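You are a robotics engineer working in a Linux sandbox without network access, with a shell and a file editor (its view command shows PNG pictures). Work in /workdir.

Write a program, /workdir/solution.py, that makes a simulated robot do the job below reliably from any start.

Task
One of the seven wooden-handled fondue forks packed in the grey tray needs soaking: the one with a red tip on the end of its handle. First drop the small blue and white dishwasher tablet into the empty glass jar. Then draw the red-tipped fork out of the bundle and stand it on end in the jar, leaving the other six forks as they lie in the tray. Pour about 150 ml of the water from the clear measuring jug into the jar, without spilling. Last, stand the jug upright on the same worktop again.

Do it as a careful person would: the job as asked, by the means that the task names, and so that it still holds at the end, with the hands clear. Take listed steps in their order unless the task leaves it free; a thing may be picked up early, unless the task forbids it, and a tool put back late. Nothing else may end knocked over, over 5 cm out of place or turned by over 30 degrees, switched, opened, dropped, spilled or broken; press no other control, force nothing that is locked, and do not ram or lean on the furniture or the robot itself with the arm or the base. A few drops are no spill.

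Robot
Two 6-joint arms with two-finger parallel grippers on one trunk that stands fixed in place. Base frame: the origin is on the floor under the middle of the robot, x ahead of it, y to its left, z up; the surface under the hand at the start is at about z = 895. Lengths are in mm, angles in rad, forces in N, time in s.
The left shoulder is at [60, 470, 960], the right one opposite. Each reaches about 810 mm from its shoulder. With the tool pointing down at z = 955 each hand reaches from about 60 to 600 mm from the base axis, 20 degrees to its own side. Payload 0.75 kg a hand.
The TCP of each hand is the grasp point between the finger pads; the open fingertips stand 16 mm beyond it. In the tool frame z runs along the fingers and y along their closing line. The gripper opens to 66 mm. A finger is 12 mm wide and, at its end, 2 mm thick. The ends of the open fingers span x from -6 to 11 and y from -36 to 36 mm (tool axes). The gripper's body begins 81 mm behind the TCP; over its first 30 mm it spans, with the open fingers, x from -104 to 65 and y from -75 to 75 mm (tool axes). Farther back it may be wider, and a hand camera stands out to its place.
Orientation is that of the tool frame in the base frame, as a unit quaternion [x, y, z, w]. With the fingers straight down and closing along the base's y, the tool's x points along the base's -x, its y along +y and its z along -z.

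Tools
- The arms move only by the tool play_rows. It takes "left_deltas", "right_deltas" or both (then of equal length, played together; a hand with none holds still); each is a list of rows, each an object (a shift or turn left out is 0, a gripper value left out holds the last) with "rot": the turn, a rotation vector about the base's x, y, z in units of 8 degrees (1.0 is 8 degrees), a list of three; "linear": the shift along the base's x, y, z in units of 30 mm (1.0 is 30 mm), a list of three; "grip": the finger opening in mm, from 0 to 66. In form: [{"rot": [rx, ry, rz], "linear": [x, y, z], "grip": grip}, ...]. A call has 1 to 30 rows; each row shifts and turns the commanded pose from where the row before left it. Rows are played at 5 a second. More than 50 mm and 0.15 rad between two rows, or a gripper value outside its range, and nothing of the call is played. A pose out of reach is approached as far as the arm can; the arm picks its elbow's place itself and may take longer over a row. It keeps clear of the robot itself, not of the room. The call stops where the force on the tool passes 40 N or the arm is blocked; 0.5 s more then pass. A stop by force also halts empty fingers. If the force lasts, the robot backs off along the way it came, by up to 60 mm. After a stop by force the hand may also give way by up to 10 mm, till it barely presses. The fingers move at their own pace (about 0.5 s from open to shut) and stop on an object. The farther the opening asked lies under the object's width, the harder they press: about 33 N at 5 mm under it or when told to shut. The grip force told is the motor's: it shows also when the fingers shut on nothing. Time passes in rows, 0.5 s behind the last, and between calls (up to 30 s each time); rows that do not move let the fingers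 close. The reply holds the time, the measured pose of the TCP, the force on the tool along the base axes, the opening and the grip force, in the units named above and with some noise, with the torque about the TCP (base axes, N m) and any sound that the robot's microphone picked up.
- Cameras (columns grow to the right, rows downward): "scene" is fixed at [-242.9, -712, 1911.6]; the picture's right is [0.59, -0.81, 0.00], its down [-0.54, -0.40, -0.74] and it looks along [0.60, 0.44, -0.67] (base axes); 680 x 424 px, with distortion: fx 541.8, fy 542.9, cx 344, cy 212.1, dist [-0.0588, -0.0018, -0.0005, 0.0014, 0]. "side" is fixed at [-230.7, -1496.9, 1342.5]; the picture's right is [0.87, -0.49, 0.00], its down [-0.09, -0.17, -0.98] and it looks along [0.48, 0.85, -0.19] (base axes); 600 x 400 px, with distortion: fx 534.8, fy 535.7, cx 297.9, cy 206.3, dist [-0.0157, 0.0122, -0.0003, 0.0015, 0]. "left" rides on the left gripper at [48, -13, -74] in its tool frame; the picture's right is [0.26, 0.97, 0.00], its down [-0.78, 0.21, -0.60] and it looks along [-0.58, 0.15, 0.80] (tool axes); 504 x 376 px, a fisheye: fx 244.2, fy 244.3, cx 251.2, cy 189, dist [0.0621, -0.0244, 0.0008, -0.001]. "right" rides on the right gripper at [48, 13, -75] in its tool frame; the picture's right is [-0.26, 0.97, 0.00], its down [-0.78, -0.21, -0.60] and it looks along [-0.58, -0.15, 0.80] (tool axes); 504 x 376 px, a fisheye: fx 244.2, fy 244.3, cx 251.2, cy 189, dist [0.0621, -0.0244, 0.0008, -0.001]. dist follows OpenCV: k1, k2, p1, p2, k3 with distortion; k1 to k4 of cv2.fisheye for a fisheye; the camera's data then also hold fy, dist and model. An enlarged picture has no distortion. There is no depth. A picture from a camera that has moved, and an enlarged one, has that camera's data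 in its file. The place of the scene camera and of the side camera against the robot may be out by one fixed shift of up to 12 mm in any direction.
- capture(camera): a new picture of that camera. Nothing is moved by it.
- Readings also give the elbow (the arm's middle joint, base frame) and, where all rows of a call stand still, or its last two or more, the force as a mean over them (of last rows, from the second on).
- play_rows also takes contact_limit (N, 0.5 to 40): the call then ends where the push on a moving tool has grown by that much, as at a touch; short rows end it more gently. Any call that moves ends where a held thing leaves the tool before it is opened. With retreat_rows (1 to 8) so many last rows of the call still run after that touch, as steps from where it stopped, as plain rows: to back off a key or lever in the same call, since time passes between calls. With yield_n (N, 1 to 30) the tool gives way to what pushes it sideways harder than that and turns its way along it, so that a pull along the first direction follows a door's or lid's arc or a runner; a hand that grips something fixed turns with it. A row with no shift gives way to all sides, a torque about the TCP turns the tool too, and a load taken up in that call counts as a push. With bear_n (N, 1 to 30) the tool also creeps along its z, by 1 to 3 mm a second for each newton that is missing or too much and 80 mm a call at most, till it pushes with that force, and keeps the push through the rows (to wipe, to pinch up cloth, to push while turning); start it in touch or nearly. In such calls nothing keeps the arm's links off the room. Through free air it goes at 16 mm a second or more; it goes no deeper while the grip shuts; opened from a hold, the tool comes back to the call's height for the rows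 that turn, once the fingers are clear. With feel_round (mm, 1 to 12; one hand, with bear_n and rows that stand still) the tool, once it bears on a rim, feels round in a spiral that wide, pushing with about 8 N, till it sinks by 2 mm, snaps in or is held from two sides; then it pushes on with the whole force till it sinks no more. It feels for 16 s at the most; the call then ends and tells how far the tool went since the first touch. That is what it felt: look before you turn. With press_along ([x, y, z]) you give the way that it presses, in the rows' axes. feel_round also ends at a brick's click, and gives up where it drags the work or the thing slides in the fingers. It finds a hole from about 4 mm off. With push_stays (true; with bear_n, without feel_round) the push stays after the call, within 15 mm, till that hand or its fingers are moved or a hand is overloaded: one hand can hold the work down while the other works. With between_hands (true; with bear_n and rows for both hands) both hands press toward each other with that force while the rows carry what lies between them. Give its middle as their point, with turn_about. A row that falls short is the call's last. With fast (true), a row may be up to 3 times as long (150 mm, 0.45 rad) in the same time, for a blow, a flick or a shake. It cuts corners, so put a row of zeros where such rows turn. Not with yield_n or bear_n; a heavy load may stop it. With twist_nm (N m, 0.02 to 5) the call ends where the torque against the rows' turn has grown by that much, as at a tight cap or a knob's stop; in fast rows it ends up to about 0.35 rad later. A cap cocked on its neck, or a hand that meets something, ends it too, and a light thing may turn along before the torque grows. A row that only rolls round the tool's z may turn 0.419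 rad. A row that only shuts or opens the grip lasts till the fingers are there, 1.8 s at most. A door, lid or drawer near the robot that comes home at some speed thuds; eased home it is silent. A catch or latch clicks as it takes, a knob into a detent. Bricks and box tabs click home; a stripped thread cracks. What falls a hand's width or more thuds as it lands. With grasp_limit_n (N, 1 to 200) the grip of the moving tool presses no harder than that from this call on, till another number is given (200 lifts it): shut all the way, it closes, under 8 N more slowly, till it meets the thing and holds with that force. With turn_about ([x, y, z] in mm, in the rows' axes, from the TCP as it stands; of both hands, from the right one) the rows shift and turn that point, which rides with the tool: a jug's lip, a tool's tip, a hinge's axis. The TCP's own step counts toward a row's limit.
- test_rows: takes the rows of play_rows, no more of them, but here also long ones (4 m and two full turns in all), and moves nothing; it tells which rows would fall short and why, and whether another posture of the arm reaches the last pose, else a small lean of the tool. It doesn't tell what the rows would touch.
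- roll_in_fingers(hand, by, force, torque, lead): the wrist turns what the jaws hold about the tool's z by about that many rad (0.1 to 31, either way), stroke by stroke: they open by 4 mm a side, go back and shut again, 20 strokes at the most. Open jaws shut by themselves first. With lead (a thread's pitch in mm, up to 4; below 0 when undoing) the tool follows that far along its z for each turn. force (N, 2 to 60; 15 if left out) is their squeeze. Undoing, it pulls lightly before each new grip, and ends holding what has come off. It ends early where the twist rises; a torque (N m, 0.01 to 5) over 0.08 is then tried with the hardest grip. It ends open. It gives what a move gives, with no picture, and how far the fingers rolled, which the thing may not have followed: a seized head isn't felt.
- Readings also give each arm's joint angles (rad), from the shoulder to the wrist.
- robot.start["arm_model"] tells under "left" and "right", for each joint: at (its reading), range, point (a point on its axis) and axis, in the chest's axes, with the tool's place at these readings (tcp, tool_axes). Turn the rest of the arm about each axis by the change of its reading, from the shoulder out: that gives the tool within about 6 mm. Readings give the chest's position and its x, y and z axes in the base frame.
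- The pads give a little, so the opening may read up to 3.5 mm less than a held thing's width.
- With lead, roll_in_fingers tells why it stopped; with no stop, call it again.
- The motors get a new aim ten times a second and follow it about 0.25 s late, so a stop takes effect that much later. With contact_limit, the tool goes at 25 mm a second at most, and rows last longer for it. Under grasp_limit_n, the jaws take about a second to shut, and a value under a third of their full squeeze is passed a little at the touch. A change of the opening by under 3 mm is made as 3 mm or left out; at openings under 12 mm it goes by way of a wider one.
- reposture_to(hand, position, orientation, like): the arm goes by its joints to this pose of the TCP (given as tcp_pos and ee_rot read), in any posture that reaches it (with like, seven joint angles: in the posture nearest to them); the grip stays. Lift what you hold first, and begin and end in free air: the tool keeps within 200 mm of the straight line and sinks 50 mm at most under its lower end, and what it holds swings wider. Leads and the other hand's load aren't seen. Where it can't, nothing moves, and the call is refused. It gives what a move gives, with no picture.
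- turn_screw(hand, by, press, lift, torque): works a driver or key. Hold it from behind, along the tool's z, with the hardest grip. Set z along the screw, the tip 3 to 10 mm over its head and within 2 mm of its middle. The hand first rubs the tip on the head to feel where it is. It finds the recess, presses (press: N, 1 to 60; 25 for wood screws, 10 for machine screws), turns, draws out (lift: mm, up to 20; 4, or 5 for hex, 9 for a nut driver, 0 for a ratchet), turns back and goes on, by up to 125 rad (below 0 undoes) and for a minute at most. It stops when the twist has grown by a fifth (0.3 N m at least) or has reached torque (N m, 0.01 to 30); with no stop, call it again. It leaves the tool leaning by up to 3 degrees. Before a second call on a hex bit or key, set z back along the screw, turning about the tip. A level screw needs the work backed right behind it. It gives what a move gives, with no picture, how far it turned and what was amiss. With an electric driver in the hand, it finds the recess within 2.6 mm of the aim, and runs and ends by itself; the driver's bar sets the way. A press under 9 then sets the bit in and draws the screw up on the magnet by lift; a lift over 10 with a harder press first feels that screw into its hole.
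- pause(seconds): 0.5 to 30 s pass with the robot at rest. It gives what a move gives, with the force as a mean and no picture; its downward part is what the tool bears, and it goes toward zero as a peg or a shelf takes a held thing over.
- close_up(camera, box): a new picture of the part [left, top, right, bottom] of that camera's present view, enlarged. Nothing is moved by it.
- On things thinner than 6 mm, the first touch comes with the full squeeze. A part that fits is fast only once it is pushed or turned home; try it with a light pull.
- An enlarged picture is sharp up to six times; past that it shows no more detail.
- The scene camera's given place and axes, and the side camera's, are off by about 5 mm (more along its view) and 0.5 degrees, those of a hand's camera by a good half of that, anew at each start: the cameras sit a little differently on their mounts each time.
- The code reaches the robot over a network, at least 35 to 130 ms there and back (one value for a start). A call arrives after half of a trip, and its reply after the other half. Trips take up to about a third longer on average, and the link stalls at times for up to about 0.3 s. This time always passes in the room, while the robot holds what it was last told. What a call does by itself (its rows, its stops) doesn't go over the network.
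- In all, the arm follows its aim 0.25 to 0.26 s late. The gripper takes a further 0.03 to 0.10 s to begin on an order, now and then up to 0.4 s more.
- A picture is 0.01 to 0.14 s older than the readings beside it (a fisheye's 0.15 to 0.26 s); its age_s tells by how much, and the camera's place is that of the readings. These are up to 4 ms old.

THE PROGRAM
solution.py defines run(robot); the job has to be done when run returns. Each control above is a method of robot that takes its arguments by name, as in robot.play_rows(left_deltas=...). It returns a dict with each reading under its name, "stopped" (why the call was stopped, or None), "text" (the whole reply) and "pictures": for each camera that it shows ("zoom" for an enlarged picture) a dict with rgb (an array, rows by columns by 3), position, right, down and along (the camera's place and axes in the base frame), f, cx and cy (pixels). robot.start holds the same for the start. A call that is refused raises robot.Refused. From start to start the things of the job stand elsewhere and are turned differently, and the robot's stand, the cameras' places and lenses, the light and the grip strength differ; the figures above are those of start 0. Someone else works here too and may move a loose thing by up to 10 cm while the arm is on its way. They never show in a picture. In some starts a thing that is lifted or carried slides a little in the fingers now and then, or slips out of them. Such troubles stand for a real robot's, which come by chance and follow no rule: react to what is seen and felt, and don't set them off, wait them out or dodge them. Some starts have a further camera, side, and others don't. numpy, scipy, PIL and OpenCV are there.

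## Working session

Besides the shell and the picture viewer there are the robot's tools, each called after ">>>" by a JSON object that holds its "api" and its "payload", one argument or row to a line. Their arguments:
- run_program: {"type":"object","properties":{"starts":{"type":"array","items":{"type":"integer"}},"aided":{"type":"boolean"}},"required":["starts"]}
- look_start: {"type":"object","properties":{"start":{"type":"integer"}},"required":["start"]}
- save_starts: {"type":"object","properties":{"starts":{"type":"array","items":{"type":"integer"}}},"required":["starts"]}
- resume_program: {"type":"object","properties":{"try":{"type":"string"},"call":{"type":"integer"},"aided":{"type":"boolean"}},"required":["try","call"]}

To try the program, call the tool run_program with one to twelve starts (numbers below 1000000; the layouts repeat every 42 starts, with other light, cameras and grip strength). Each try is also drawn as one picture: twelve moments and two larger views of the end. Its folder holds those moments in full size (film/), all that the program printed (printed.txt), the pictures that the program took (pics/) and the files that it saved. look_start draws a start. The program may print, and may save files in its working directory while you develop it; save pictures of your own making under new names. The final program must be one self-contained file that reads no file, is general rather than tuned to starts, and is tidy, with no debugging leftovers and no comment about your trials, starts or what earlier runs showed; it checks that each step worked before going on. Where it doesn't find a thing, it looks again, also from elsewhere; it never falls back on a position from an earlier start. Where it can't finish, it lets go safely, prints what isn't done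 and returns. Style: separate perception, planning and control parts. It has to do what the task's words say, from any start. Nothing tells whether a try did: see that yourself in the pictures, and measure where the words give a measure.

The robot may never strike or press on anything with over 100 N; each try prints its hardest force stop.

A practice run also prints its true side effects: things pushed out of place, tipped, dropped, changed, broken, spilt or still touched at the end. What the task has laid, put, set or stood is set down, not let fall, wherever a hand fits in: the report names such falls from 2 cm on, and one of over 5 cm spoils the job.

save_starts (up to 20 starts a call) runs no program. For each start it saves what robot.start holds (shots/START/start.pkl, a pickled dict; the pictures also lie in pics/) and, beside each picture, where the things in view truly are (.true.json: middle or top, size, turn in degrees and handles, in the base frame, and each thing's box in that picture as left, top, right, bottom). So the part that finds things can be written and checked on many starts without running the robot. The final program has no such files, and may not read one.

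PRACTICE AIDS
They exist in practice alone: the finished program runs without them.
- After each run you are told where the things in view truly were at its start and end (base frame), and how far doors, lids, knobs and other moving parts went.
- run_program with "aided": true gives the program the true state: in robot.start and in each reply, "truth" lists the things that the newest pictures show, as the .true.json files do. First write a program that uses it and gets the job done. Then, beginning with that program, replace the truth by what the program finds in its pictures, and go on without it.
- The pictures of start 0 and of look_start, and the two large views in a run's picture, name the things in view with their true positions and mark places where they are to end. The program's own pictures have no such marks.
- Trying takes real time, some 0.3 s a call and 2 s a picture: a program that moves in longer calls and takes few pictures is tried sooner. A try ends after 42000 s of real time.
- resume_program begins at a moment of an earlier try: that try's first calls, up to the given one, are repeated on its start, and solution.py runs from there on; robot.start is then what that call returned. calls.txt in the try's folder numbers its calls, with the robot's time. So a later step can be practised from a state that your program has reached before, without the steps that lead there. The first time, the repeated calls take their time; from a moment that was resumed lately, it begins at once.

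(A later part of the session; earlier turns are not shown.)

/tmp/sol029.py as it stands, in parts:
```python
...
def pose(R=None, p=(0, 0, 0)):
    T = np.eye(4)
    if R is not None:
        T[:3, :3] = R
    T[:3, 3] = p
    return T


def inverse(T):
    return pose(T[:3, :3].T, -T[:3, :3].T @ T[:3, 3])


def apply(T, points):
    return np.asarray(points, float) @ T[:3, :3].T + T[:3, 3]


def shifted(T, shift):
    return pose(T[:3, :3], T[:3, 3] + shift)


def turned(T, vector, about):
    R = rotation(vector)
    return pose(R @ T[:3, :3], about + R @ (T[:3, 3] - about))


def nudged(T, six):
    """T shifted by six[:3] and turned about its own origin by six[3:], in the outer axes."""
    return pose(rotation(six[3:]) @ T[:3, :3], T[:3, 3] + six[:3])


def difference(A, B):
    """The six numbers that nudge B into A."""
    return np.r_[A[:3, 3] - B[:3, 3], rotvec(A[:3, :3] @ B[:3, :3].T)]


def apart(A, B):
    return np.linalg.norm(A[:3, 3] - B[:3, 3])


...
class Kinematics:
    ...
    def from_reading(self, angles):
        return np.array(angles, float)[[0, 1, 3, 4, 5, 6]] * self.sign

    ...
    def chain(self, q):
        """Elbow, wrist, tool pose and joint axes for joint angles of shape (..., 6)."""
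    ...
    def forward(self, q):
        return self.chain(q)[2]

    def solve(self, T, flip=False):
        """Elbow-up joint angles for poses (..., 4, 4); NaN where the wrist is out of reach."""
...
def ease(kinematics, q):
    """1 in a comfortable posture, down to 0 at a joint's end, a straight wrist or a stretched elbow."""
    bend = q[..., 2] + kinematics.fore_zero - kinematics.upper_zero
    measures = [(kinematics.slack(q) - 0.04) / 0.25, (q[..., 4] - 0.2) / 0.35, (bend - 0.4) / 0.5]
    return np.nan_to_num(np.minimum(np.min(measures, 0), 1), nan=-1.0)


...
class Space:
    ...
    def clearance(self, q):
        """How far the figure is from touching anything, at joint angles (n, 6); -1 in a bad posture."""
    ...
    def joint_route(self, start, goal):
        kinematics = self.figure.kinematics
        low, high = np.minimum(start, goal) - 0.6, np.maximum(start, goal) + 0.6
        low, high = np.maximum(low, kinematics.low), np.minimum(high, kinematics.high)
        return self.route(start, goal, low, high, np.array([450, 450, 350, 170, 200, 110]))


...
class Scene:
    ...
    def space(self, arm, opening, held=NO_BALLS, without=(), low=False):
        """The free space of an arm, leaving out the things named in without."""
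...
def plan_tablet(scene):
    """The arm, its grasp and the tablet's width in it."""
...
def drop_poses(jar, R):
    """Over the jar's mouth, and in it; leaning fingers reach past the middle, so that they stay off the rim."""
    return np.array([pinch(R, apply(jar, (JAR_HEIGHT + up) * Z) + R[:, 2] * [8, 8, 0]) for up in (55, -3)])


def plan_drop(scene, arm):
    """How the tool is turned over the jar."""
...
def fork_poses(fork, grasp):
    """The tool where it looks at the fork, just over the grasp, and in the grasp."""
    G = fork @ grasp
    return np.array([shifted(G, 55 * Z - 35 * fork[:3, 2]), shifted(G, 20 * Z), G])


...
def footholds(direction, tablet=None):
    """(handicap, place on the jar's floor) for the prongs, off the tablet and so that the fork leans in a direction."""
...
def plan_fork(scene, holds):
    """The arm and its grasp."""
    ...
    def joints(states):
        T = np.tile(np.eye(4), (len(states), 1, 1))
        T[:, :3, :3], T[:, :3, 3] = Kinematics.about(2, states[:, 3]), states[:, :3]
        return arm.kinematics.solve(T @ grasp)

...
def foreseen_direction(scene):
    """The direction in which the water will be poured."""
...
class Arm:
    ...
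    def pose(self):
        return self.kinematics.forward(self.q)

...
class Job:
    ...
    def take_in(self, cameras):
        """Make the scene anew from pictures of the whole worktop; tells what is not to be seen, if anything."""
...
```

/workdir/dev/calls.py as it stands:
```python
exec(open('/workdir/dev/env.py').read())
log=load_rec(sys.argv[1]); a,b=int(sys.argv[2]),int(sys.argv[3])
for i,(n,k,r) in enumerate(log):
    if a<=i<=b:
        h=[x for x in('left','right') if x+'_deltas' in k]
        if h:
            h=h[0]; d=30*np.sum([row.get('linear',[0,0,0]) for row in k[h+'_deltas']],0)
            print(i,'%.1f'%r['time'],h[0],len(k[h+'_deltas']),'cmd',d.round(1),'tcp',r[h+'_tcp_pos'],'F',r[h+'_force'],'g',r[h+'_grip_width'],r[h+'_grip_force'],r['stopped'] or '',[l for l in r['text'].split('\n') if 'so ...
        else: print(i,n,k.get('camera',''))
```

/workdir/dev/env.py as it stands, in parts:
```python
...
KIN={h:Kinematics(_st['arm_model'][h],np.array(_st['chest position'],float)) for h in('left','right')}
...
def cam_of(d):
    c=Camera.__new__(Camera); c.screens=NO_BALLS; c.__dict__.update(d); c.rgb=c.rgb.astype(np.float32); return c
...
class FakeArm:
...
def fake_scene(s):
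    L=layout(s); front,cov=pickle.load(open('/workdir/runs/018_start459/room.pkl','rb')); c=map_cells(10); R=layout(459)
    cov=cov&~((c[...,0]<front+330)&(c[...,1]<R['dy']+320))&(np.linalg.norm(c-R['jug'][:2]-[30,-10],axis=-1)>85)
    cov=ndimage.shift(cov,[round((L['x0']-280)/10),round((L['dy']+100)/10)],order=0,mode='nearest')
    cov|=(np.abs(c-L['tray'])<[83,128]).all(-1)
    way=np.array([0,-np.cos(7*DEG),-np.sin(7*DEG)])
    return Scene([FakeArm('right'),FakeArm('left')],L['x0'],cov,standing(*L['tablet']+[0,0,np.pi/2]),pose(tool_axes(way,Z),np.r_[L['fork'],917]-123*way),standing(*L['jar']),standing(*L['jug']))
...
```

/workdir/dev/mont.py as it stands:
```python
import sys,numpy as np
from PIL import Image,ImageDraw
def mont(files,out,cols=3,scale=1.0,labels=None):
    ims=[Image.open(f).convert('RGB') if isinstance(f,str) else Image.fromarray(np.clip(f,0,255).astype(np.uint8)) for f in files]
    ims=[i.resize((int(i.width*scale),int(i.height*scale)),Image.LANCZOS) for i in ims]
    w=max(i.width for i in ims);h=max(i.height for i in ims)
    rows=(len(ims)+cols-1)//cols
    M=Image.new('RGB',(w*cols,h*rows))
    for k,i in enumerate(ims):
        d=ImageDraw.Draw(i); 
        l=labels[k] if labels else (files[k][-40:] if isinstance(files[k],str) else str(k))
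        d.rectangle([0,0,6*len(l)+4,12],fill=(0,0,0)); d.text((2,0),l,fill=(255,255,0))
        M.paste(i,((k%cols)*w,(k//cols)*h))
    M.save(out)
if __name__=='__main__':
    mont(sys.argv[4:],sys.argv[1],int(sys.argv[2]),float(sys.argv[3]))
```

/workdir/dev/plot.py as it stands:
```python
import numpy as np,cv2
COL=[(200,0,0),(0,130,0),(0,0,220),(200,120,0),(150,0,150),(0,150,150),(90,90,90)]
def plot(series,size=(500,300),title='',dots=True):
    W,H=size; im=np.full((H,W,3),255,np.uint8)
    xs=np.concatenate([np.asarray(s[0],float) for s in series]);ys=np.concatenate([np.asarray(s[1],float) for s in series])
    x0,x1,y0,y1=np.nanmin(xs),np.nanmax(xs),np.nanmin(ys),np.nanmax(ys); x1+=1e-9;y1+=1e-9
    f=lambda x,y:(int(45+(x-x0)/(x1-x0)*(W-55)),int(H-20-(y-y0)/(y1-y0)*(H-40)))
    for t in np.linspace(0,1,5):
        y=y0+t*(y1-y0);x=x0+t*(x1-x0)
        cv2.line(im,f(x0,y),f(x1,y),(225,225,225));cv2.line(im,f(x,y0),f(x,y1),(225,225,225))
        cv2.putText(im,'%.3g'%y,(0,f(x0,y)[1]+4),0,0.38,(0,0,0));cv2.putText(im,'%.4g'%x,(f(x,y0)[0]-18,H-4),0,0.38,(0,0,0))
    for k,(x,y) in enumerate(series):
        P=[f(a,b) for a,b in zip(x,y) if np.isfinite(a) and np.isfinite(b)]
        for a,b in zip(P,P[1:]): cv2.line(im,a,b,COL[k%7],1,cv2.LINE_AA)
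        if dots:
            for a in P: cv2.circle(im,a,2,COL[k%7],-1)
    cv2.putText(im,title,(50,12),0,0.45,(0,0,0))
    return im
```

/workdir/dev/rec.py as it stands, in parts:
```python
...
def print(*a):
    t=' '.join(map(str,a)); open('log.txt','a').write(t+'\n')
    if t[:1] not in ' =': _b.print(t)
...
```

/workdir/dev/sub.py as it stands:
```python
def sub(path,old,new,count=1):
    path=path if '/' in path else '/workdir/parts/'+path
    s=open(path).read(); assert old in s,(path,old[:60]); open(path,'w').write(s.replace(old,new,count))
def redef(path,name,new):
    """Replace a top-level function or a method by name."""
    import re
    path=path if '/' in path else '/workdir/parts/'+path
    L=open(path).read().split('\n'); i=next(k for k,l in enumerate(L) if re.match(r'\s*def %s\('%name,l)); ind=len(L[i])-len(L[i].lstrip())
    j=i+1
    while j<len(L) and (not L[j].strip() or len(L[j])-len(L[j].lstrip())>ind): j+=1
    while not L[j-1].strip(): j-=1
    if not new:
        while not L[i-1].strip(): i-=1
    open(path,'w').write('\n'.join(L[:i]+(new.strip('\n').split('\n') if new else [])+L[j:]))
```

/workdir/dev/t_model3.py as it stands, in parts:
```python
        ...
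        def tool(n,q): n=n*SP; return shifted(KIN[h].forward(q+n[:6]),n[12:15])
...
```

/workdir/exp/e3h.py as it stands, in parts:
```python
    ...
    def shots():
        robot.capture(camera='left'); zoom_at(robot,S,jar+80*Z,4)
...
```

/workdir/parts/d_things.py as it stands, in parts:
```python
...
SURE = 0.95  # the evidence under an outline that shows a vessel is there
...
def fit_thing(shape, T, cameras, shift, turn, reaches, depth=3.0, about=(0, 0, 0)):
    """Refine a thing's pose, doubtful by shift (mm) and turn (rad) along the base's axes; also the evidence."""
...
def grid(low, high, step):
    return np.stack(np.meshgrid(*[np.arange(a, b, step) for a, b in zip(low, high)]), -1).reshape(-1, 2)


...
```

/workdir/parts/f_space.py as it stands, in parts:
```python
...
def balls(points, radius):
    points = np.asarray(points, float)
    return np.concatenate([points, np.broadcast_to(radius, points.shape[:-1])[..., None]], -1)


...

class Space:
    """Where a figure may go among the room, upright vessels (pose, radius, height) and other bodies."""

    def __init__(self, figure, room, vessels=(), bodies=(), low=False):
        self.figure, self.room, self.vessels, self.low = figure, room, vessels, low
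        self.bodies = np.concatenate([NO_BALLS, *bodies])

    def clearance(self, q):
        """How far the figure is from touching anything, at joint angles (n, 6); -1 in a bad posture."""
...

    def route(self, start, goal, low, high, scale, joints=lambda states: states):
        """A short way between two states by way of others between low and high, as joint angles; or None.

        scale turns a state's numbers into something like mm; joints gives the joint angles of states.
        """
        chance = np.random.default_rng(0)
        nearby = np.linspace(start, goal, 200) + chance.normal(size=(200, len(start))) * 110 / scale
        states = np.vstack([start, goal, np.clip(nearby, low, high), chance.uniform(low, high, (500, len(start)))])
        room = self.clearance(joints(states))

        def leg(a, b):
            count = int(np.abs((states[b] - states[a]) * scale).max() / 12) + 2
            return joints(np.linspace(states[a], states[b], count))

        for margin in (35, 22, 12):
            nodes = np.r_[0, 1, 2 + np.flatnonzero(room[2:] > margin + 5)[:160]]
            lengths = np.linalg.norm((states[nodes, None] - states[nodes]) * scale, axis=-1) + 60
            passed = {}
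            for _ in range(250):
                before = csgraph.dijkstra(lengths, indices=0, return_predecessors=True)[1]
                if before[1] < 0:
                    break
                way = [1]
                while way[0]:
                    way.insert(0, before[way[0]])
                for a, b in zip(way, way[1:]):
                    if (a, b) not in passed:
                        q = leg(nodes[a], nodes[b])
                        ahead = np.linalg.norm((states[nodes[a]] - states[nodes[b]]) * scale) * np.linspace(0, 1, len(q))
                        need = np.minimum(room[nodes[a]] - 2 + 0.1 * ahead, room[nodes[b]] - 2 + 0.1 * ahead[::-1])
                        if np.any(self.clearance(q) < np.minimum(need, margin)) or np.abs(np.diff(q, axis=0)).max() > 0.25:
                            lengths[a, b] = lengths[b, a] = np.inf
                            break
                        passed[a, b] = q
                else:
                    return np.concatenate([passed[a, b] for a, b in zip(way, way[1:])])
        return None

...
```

View /workdir/out/m.png

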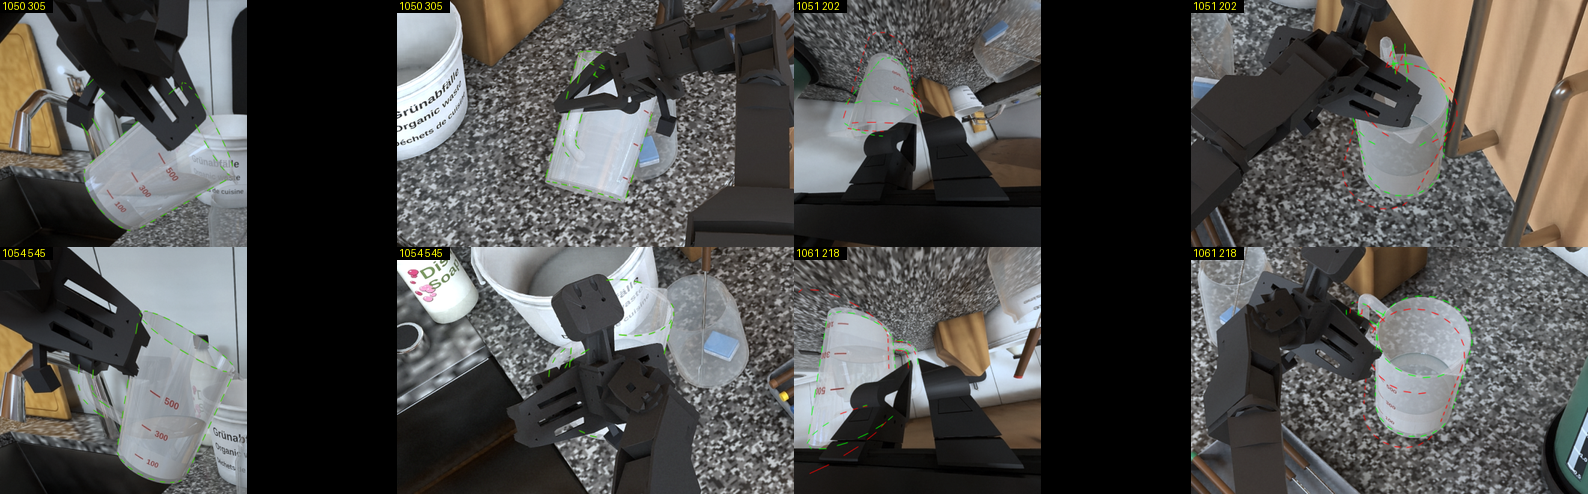

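```bash
cd /workdir && export OMP_NUM_THREADS=1 && python3 - <<'E'
import sys; sys.path.insert(0,'dev')
from sub import *
redef('d_things.py','held_jug','''
def held_jug(expected, tool, cameras):
    """The jug in the fingers, where it may have slid or swung round; or None. A large change has to be seen clearly."""
    def fit(start):
        T, evidence = fit_thing(jug_outline, start, cameras, 2.5, 0.08, (10, 5, 2), about=apply(inverse(expected), tool[:3, 3]))
        change = difference(inverse(T) @ tool, inverse(expected) @ tool)
        return evidence - np.linalg.norm(change[:3]) / 300 - np.linalg.norm(change[3:]) / 4, T

    fits = [fit(expected)]
    if fits[0][0] < SURE:
        for swivel, swing in grid([-30, -30], [31, 31], 15) * DEG:
            T = turned(expected, swing * tool[:3, 1], tool[:3, 3])
            fits += [fit(turned(T @ pose(p=-slide * Z), swivel * T[:3, 2], tool[:3, 3])) for slide in (0, 18)]
    score, T = max(fits, key=lambda fit: fit[0])
    print("      held", round(score, 2), len(fits), (difference(inverse(expected) @ T, np.eye(4)) * [1, 1, 1, 57, 57, 57]).round().astype(int), "tilt", round(np.arccos(T[2, 2]) / DEG, 1))  #DBG
    return T if score > SURE - 0.12 else None
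''')
E
cat dev/t_fric.py | head -40; python3 dev/calls.py 029_start1058 210 218 | cut -c1-260;  python3 dev/calls.py 029_start1061 286 293 | cut -c1-260
```

```text
exec(open('/workdir/dev/env.py').read())
def levers(K,q):
    e,w,T,ax=K.chain(q); tip=w+0.45*(T[:3,3]-w)
    pts=[((K.shoulder+e)/2,0.8),((e+w)/2,0.9),(tip,0.9)]
    piv=[K.shoulder]*2+[e]+[w]*3; first=[0,0,1,2,2,2]
    return np.array([sum(np.cross(p-piv[j],-9.81*m*Z)@ax[j] for p,m in pts[first[j]:])/1000 for j in range(6)])
def data(run):
    log=load_rec(run); out=[]
    for h in('left','right'):
        class R: start=log[0][2]
        a=Arm(R,h); C=a.read.copy(); K=a.nominal; qc=a.q_read.copy(); 
        for i,(n,k,r) in enumerate(log[1:],1):
            if h+'_deltas' not in k: continue
            qs=[qc]
            for row in k[h+'_deltas']:
                C=nudged(C,np.r_[30*np.array(row.get('linear',[0,0,0])),8*DEG*np.array(row.get('rot',[0,0,0]))]); qs.append(K.track(C[None],qs[-1])[0])
            qs=np.array(qs); qc=qs[-1]; q0=a.q_read.copy(); a.note(r)
            if r['stopped']: C=a.read.copy(); qc=a.q_read.copy(); continue
            way=np.zeros(6)
            for j in range(6):
                d=qs[-1,j]-qs[::-1,j]; m=np.flatnonzero(np.abs(d)>3.5*DEG)
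                if len(m) and np.all(d[:m[0]]*d[m[0]]>=-1e-4): way[j]=np.sign(d[m[0]])
            out.append((h,i,(qc-a.q_read)/DEG,way,levers(K,a.q_read),len(qs)))
    return out
if __name__=='__main__':
  ims=[]
  for run in sys.argv[1:]:
    D=data(run)
    for j in range(6):
        ser=[]
        for h in('left','right'):
            for w in(1,-1):
                P=np.array([(d[4][j] if j in(1,2,3,4) else d[1],d[2][j]) for d in D if d[0]==h and d[3][j]==w]+[(np.nan,np.nan)]); P=P[np.argsort(P[:,0])]; ser.append((P[:,0],P[:,1]))
        ims.append(plot(ser,(250,220),'%s J%d'%(run[-8:],j+1)))
  mont(ims,'out/m.png',6,1,['']*len(ims))
210 415.6 l 10 cmd [-8.1  1.1 68.9] tcp [533.3, 10.5, 1052.7] F [0.9, -0.5, -12.3] g 7.1 33.3  
211 pause 
212 capture left
213 close_up left
214 close_up scene
215 418.9 l 18 cmd [-197.5   96.8   44.1] tcp [512.9, 9.6, 1030.8] F [-12.2, 20.2, -7.6] g 7.1 33.0 stopped in row 6 (left hand): the force on the tool passed its limit at 40 N (the readings are from after the stop); the commanded pose is now the measured one 
216 pause 
217 pause 
218 423.2 l 7 cmd [28.3  2.6  9.5] tcp [542.3, 10.5, 1037.9] F [-17.6, 23.9, -8.8] g 7.1 33.2  
286 pause 
287 capture left
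288 close_up left
289 close_up scene
290 558.7 l 24 cmd [-63.4  19.5 -10. ] tcp [365.4, -133.8, 1050.1] F [-10.3, 27.1, -10.2] g 8.1 32.6 stopped in row 18 (left hand): the force on the tool passed its limit at 40 N (the readings are from after the stop); the commanded pose is now the measured on
291 pause 
292 pause 
293 565.1 l 18 cmd [25.2 53.3 -9.7] tcp [391.3, -79.7, 1040.5] F [-18.7, 19.1, -9.1] g 8.1 32.9  
```

```bash
cd /workdir && export OMP_NUM_THREADS=1 && cat > dev/t_tau.py <<'E'
exec(open('/workdir/dev/env.py').read())
def jac(K,q):
    e,w,T,ax=K.chain(q); piv=np.array([K.shoulder]*2+[e]+[w]*3)
    return np.r_[np.cross(ax,T[:3,3]-piv).T/1000,ax.T]
def rows(run):
    log=pickle.load(open(f'/workdir/runs/{run}/rec.pkl','rb')); out=[]
    for h in('left','right'):
        K=KIN[h]; qp=K.from_reading(log[0][2][h+'_joint angles'])
        for i,(n,k,r) in enumerate(log[1:],1):
            if h+'_deltas' not in k: continue
            q=K.from_reading(r[h+'_joint angles']); J=jac(K,q); tau=J.T@np.r_[r[h+'_force'],r[h+'_moment']]
            out.append((h,i,q,q-qp,tau,np.array(r[h+'_force']),r['stopped'],r[h+'_grip_force'])); qp=q
    return out
if __name__=='__main__':
  for run in sys.argv[1:]:
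    D=rows(run)
    for h in('left','right'):
        for lo,hi in((0,25),(25,99)):
            d=[x for x in D if x[0]==h and lo<=x[7]<hi]
            if len(d)<5: continue
            t=np.array([x[4] for x in d]); print(run[-4:],h,lo,len(d),'p5',np.percentile(t,5,0),'p95',np.percentile(t,95,0),'maxF %.0f'%max(np.linalg.norm(x[5]) for x in d))
    for x in D:
        if x[6]: print('  stop',x[1],'q',(x[2]/DEG).round(),'tau',x[4],'F',x[5]); print(np.linalg.inv(jac(KIN[x[0]],x[2]).T)[:3].round(1))
E
python3 dev/t_tau.py 029_start1058 029_start1061 029_start1050 029_start1057 029_start1054
```

```text
1058 left 0 98 p5 [-1.43 -2.61 -3.88 -0.79 -3.35 -0.09] p95 [2.47 2.46 5.82 0.52 3.96 0.08] maxF 25
1058 left 25 53 p5 [-3.23 -4.61 -4.32 -1.37 -3.11 -0.27] p95 [3.4  7.63 5.17 1.8  4.08 0.12] maxF 31
1058 right 0 38 p5 [-2.   -2.49 -4.23 -0.67 -3.74 -0.09] p95 [1.35 3.08 6.69 0.55 4.6  0.08] maxF 27
  stop 215 q [-56.  35.  61.  52.  52. -65.] tau [ 3.31  2.72  6.   -1.12  3.97 -0.14] F [-12.2  20.2  -7.6]
[[ 1.6  2.4 -4.1 -1.7 -0.2  3. ]
 [ 1.1 -3.6  6.2  1.3 -2.5 -1.9]
 [-0.  -0.4 -2.6 -1.9  1.9  3. ]]
1061 left 0 132 p5 [-2.26 -3.02 -4.26 -0.5  -3.69 -0.08] p95 [1.63 2.48 5.9  0.77 4.1  0.08] maxF 26
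1061 left 25 72 p5 [-2.55 -4.81 -5.43 -0.6  -3.31 -0.23] p95 [1.27 7.26 6.61 0.98 4.83 0.08] maxF 33
1061 right 0 70 p5 [-1.89 -1.81 -4.79 -0.38 -3.62 -0.06] p95 [0.94 2.91 6.48 0.84 4.34 0.07] maxF 26
1061 right 25 10 p5 [-1.45 -1.92 -2.4  -0.35 -0.65 -0.09] p95 [1.16 6.91 5.88 1.46 3.27 0.19] maxF 20
  stop 290 q [-68.  39.  47.  24.  49. -20.] tau [ 1.93  3.81  7.15 -0.59  5.01 -0.16] F [-10.3  27.1 -10.2]
[[ 1.7  2.  -3.6 -2.1  0.7  3. ]
 [ 0.7 -5.1  9.2  0.8 -3.9 -1.3]
 [ 0.   0.4 -4.  -1.3  3.3  2. ]]
1050 left 0 88 p5 [-3.68 -2.78 -4.19 -2.07 -3.68 -0.06] p95 [2.58 3.49 6.71 0.8  4.44 0.17] maxF 28
1050 right 0 86 p5 [-1.97 -3.3  -4.72 -0.61 -3.91 -0.08] p95 [1.04 4.04 5.79 0.5  4.18 0.1 ] maxF 34
1057 left 0 66 p5 [-1.09 -2.49 -4.15 -1.03 -3.16 -0.08] p95 [1.58 3.19 6.38 0.61 4.27 0.07] maxF 27
1057 left 25 18 p5 [-1.99 -1.96 -2.52 -1.92 -2.17 -0.01] p95 [3.42 6.05 5.77 0.75 3.28 0.21] maxF 21
1057 right 0 68 p5 [-1.67 -2.13 -4.33 -0.35 -3.56 -0.07] p95 [0.66 2.55 5.72 0.52 4.02 0.08] maxF 25
1057 right 25 26 p5 [-0.7  -5.57 -3.53 -0.39 -0.64 -0.06] p95 [1.62 4.2  5.71 1.1  4.19 0.17] maxF 26
1054 left 0 169 p5 [-1.64 -2.82 -3.58 -1.32 -2.57 -0.11] p95 [1.64 3.23 6.49 1.06 4.37 0.08] maxF 28
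1054 left 25 59 p5 [-2.32 -8.14 -6.   -1.2  -2.99 -0.19] p95 [2.76 5.78 5.8  1.51 3.42 0.19] maxF 34
1054 right 0 59 p5 [-1.81 -2.32 -4.3  -0.29 -2.88 -0.07] p95 [0.76 2.8  6.39 0.51 4.31 0.08] maxF 28
  stop 556 q [-32.   8.  87.  -9.  74.  17.] tau [-0.36  1.82  3.52  0.1   1.36  0.01] F [-7.1  4.  -6.5]
[[ 1.3  2.8 -3.8 -0.2  1.2  1.2]
 [ 2.1 -1.8  2.4 -0.4 -0.3  2.3]
 [ 0.  -0.3 -2.9  0.1  3.2 -0.5]]
```

```bash
cd /workdir && export OMP_NUM_THREADS=1 && cat > dev/t_tau2.py <<'E'
exec(open('/workdir/dev/t_tau.py').read().split("if __name__")[0])
# regress F on J^-T * (command lead), per arm
def leads(run):
    log=pickle.load(open(f'/workdir/runs/{run}/rec.pkl','rb')); out=[]
    for h in('left','right'):
        K=KIN[h]; rd=lambda r:pose(Rotation.from_quat(r[h+'_ee_rot']).as_matrix(),r[h+'_tcp_pos']); C=rd(log[0][2])
        for i,(n,k,r) in enumerate(log[1:],1):
            if h+'_deltas' not in k: continue
            for row in k[h+'_deltas']: C=nudged(C,np.r_[30*np.array(row.get('linear',[0,0,0])),8*DEG*np.array(row.get('rot',[0,0,0]))])
            if r['stopped']: C=rd(r); continue
            q=K.from_reading(r[h+'_joint angles']); J=jac(K,q); d=difference(C,rd(r)); d[:3]/=1000
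            out.append((h,i,q,np.linalg.solve(J,d)/DEG,np.array(r[h+'_force']),np.linalg.inv(J.T)[:3],r[h+'_grip_force'],np.array(r[h+'_moment'])))
    return out
for run in sys.argv[1:]:
    D=leads(run)
    for h in('left','right'):
        d=[x for x in D if x[0]==h and x[2][4]>0.3]
        if len(d)<30: continue
        A=np.concatenate([x[5]*x[3] for x in d]); b=np.concatenate([x[4] for x in d])
        k=np.linalg.lstsq(A,b,rcond=None)[0]; L=np.array([x[3] for x in d]); hv=np.array([x[6]>25 for x in d])
        print(run[-4:],h,'Nm/deg',k,'rms %.1f of %.1f'%((A@k-b).std(),b.std()),'lead p5',np.percentile(L,3,0),'p95',np.percentile(L,97,0))
E
python3 dev/t_tau2.py 029_start1058 029_start1061 029_start1050 029_start1057
```

```text
1058 left Nm/deg [-0.26 -0.83 -0.35 -0.64  0.66  0.06] rms 7.8 of 8.4 lead p5 [-0.5  -3.43 -1.17 -1.94 -1.58 -0.6 ] p95 [0.71 0.66 3.27 0.48 0.62 2.33]
1058 right Nm/deg [-1.49 -1.12 -2.85 -0.55  1.79  1.28] rms 4.7 of 9.1 lead p5 [-0.28 -1.96 -1.27 -1.1  -0.53 -0.84] p95 [0.4  0.43 0.83 1.19 0.69 1.04]
1061 left Nm/deg [-0.82 -1.27 -0.15 -1.17  0.7   0.92] rms 7.8 of 8.8 lead p5 [-0.8  -3.13 -1.09 -3.09 -1.84 -1.11] p95 [0.6  0.69 3.54 1.73 0.81 3.68]
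1061 right Nm/deg [-0.   -1.03 -2.87  2.58  1.03 -0.43] rms 5.0 of 8.0 lead p5 [-0.56 -2.65 -1.36 -0.51 -1.35 -1.11] p95 [0.49 0.5  0.99 0.78 0.39 0.63]
1050 left Nm/deg [-0.4  -1.93 -1.56  0.86 -0.44  0.44] rms 5.8 of 8.9 lead p5 [-0.51 -2.43 -1.65 -0.36 -1.29 -2.46] p95 [0.47 0.65 0.82 1.58 0.65 0.34]
1050 right Nm/deg [-1.39 -1.29 -2.13 -0.49  1.65  1.12] rms 4.8 of 8.7 lead p5 [-0.4  -3.24 -1.61 -0.93 -0.65 -0.83] p95 [0.32 0.5  0.69 0.55 0.66 0.79]
1057 left Nm/deg [-0.94 -1.3  -1.79  1.08  0.91  0.09] rms 5.5 of 8.2 lead p5 [-0.17 -2.53 -1.64 -0.63 -1.74 -0.47] p95 [0.65 0.6  0.92 0.51 0.84 0.79]
1057 right Nm/deg [-0.67 -1.36 -2.23 -0.27  0.8   0.64] rms 5.3 of 7.5 lead p5 [-0.29 -2.52 -1.36 -1.33 -0.91 -0.53] p95 [0.42 0.47 0.43 0.27 0.77 0.96]
```

```bash
cd /workdir && export OMP_NUM_THREADS=1 && cat >> dev/env.py <<'E'
def scene_from(cams,dropped=True):
    import io,contextlib
    j=Job.__new__(Job); j.arms=[FakeArm('right'),FakeArm('left')]; j.tablet_dropped=dropped; j.levels=[]; j.water=None
    with contextlib.redirect_stdout(io.StringIO()): j.take_in(cams)
    return j.scene
E
cat > dev/t1.py <<'E'
exec(open('/workdir/dev/env.py').read())
S=[s for s in pickle.load(open('runs/029_start1068/shots.pkl','rb')) if s['fn']=='take_in']
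sc=scene_from([cam_of(d) for d in S[1]['cams']]); pickle.dump(sc,open('out/sc1068.pkl','wb'))
print(sc.fork[:3,3],sc.jar[:2,3],sc.jug[:2,3],sc.room.front)
holds=footholds(foreseen_direction(sc),sc.tablet_in_jar)
arm,grasp=plan_fork(sc,holds); print(arm.side,np.arccos(grasp[2,2])/DEG)
view=fork_poses(sc.fork,grasp)[0]
for up in(0,30,60,90):
    q=arm.kinematics.solve(shifted(view,up*Z)); print(up,(q/DEG).round(),ease(arm.kinematics,q),sc.space(arm,16).clearance(q[None]),sc.space(arm,16).joint_route(arm.q,q) is not None)
print((arm.q/DEG).round())
E
python3 dev/t1.py
```

```text
[405.74  -3.86 932.21] [509.71 153.53] [ 664.61 -157.89] 281
right 95.0
0 [ 50.  42.  38.   8.  90. -39.] 0.14383236417275602 [40.01] True
30 [ 50.  46.  25.   8. 100. -38.] -0.32229128789526584 [-1.] FalseTraceback (most recent call last):
  File "/workdir/dev/t1.py", line 9, in <module>
    q=arm.kinematics.solve(shifted(view,up*Z)); print(up,(q/DEG).round(),ease(arm.kinematics,q),sc.space(arm,16).clearance(q[None]),sc.space(arm,16).joint_route(arm.q,q) is not None)
                                                                                                                                    ~~~~~~~~~~~~~~~~~~~~~~~~~~~~^^^^^^^^^
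  File "/workdir/parts/f_space.py", line 168, in joint_route
    return self.route(start, goal, low, high, np.array([450, 450, 350, 170, 200, 110]))
           ~~~~~~~~~~^^^^^^^^^^^^^^^^^^^^^^^^^^^^^^^^^^^^^^^^^^^^^^^^^^^^^^^^^^^^^^^^^^
  File "/workdir/parts/f_space.py", line 133, in route
    states = np.vstack([start, goal, np.clip(nearby, low, high), chance.uniform(low, high, (500, len(start)))])
                                                                 ~~~~~~~~~~~~~~^^^^^^^^^^^^^^^^^^^^^^^^^^^^^^
  File "numpy/random/_generator.pyx", line 1111, in numpy.random._generator.Generator.uniform
OverflowError: Range exceeds valid bounds
```

```bash
cd /workdir && export OMP_NUM_THREADS=1 && python3 - <<'E'
import sys; sys.path.insert(0,'dev')
from sub import *
redef('f_space.py','route','''
    def route(self, start, goal, low, high, scale, joints=lambda states: states):
        """A short way between two states by way of others between low and high, as joint angles; or None.

        scale turns a state's numbers into something like mm; joints gives the joint angles of states.
        """
        def leg(a, b):
            return joints(np.linspace(a, b, int(np.abs((b - a) * scale).max() / 12) + 2))

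        def passable(a, b, margin):
            """Whether a leg keeps the margin, or draws away from things where it has an end nearer to them."""
            q = leg(a, b)
            room, ahead = self.clearance(q), np.linspace(0, 0.1 * np.linalg.norm((b - a) * scale), len(q))
            least = np.minimum(np.minimum(room[0] + ahead, room[-1] + ahead[::-1]) - 2, margin)
            return np.all(room >= least) and np.abs(np.diff(q, axis=0)).max() < 0.25

        chance = np.random.default_rng(0)
        nearby = np.linspace(start, goal, 200) + chance.normal(size=(200, len(start))) * 110 / scale
        others = np.vstack([np.clip(nearby, low, high), chance.uniform(low, high, (500, len(start)))])
        room = self.clearance(joints(others))
        for margin in (35, 22, 12):
            states = np.vstack([start, goal, others[room > margin + 5][:160]])
            way = shortest_way(states * scale, lambda a, b: passable(states[a], states[b], margin))
            if way is None:
                continue
            way = states[way]
            for share in (0.6, 0.4, 0.4, 0.2, 0.2, 0.1):  # pull the way tight
                for k in range(1, len(way) - 1):
                    state = way[k] + share * ((way[k - 1] + way[k + 1]) / 2 - way[k])
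                    if self.clearance(joints(state[None]))[0] > margin and all(passable(state, way[j], margin) for j in (k - 1, k + 1)):
                        way[k] = state
            return np.concatenate([leg(a, b) for a, b in zip(way, way[1:])])
        return None
''')
sub('f_space.py','''class Space:''','''def shortest_way(points, passable):
    """The indices of points on the way from the first to the second, trying legs only as they are needed; or None."""
    lengths, passed = np.linalg.norm(points[:, None] - points, axis=-1) + 60, set()
    for _ in range(250):
        before = csgraph.dijkstra(lengths, indices=0, return_predecessors=True)[1]
        if before[1] < 0:
            break
        way = [1]
        while way[0]:
            way.insert(0, before[way[0]])
        for a, b in zip(way, way[1:]):
            if (a, b) not in passed and not passable(a, b):
                lengths[a, b] = lengths[b, a] = np.inf
                break
            passed.add((a, b))
        else:
            return way
    return None


class Space:''')
E
cat > dev/t1.py <<'E'
exec(open('/workdir/dev/env.py').read())
import time
for s in range(0,42,3):
    sc=fake_scene(s); arm,grasp,w=plan_tablet(sc); G=shifted(sc.tablet@grasp,85*Z); arm.q=arm.kinematics.solve(G)
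    R=plan_drop(sc,arm); P=drop_poses(sc.jar,R)[0]; t=time.time()
    p=sc.space(arm,26,balls([PAD],22)).joint_route(arm.q,arm.kinematics.solve(P)); T=arm.kinematics.forward(p)[:,:3,3]
    print(s,arm.side,'lean',round(np.arccos(-grasp[2,2])/DEG),round(np.arccos(-R[2,2])/DEG),'direct %.0f path %.0f top %.0f'%(apart(G,P),np.linalg.norm(np.diff(T,axis=0),axis=1).sum(),T[:,2].max()),'turn',(np.abs(p[-1]-p[0])/DEG).round(),'%.1fs'%(time.time()-t))
E
python3 dev/t1.py
```

```text
0 left lean 0 15 direct 147 path 206 top 1096 turn [ 15.   9.   3.   1.   4. 127.] 0.1s
3 left lean 0 45 direct 210 path 261 top 1097 turn [10.  5. 13.  1. 37. 16.] 0.2s
6 left lean 15 45 direct 139 path 268 top 1139 turn [ 5.  0.  6.  6. 24. 13.] 0.1s
9 left lean 0 0 direct 145 path 190 top 1090 turn [ 15.  12.  31.   0.  19. 102.] 0.1s
12 left lean 30 45 direct 139 path 285 top 1151 turn [11.  9. 23. 16.  2. 28.] 0.1s
15 left lean 0 45 direct 184 path 237 top 1097 turn [ 7.  4. 10.  7. 38. 95.] 0.1s
18 left lean 0 30 direct 231 path 253 top 1107 turn [18.  9. 24.  3. 15. 44.] 0.1s
21 right lean 15 15 direct 176 path 214 top 1089 turn [ 9. 24. 48. 16. 13. 80.] 0.2s
24 left lean 15 0 direct 135 path 373 top 1178 turn [20. 14. 37. 15. 24. 91.] 0.2s
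27 left lean 0 30 direct 229 path 244 top 1097 turn [ 23.   3.  16.   5.  17. 101.] 0.2s
30 left lean 0 15 direct 149 path 210 top 1098 turn [ 14.   6.   6.   0.   3. 139.] 0.2s
33 left lean 0 30 direct 196 path 222 top 1092 turn [  8.  13.  31.   1.  13. 141.] 0.2s
36 left lean 15 15 direct 146 path 227 top 1105 turn [ 20.   8.  26.  15.  10. 111.] 0.1s
39 right lean 15 45 direct 167 path 195 top 1094 turn [12.  7.  5.  5. 27.  6.] 0.2s
```

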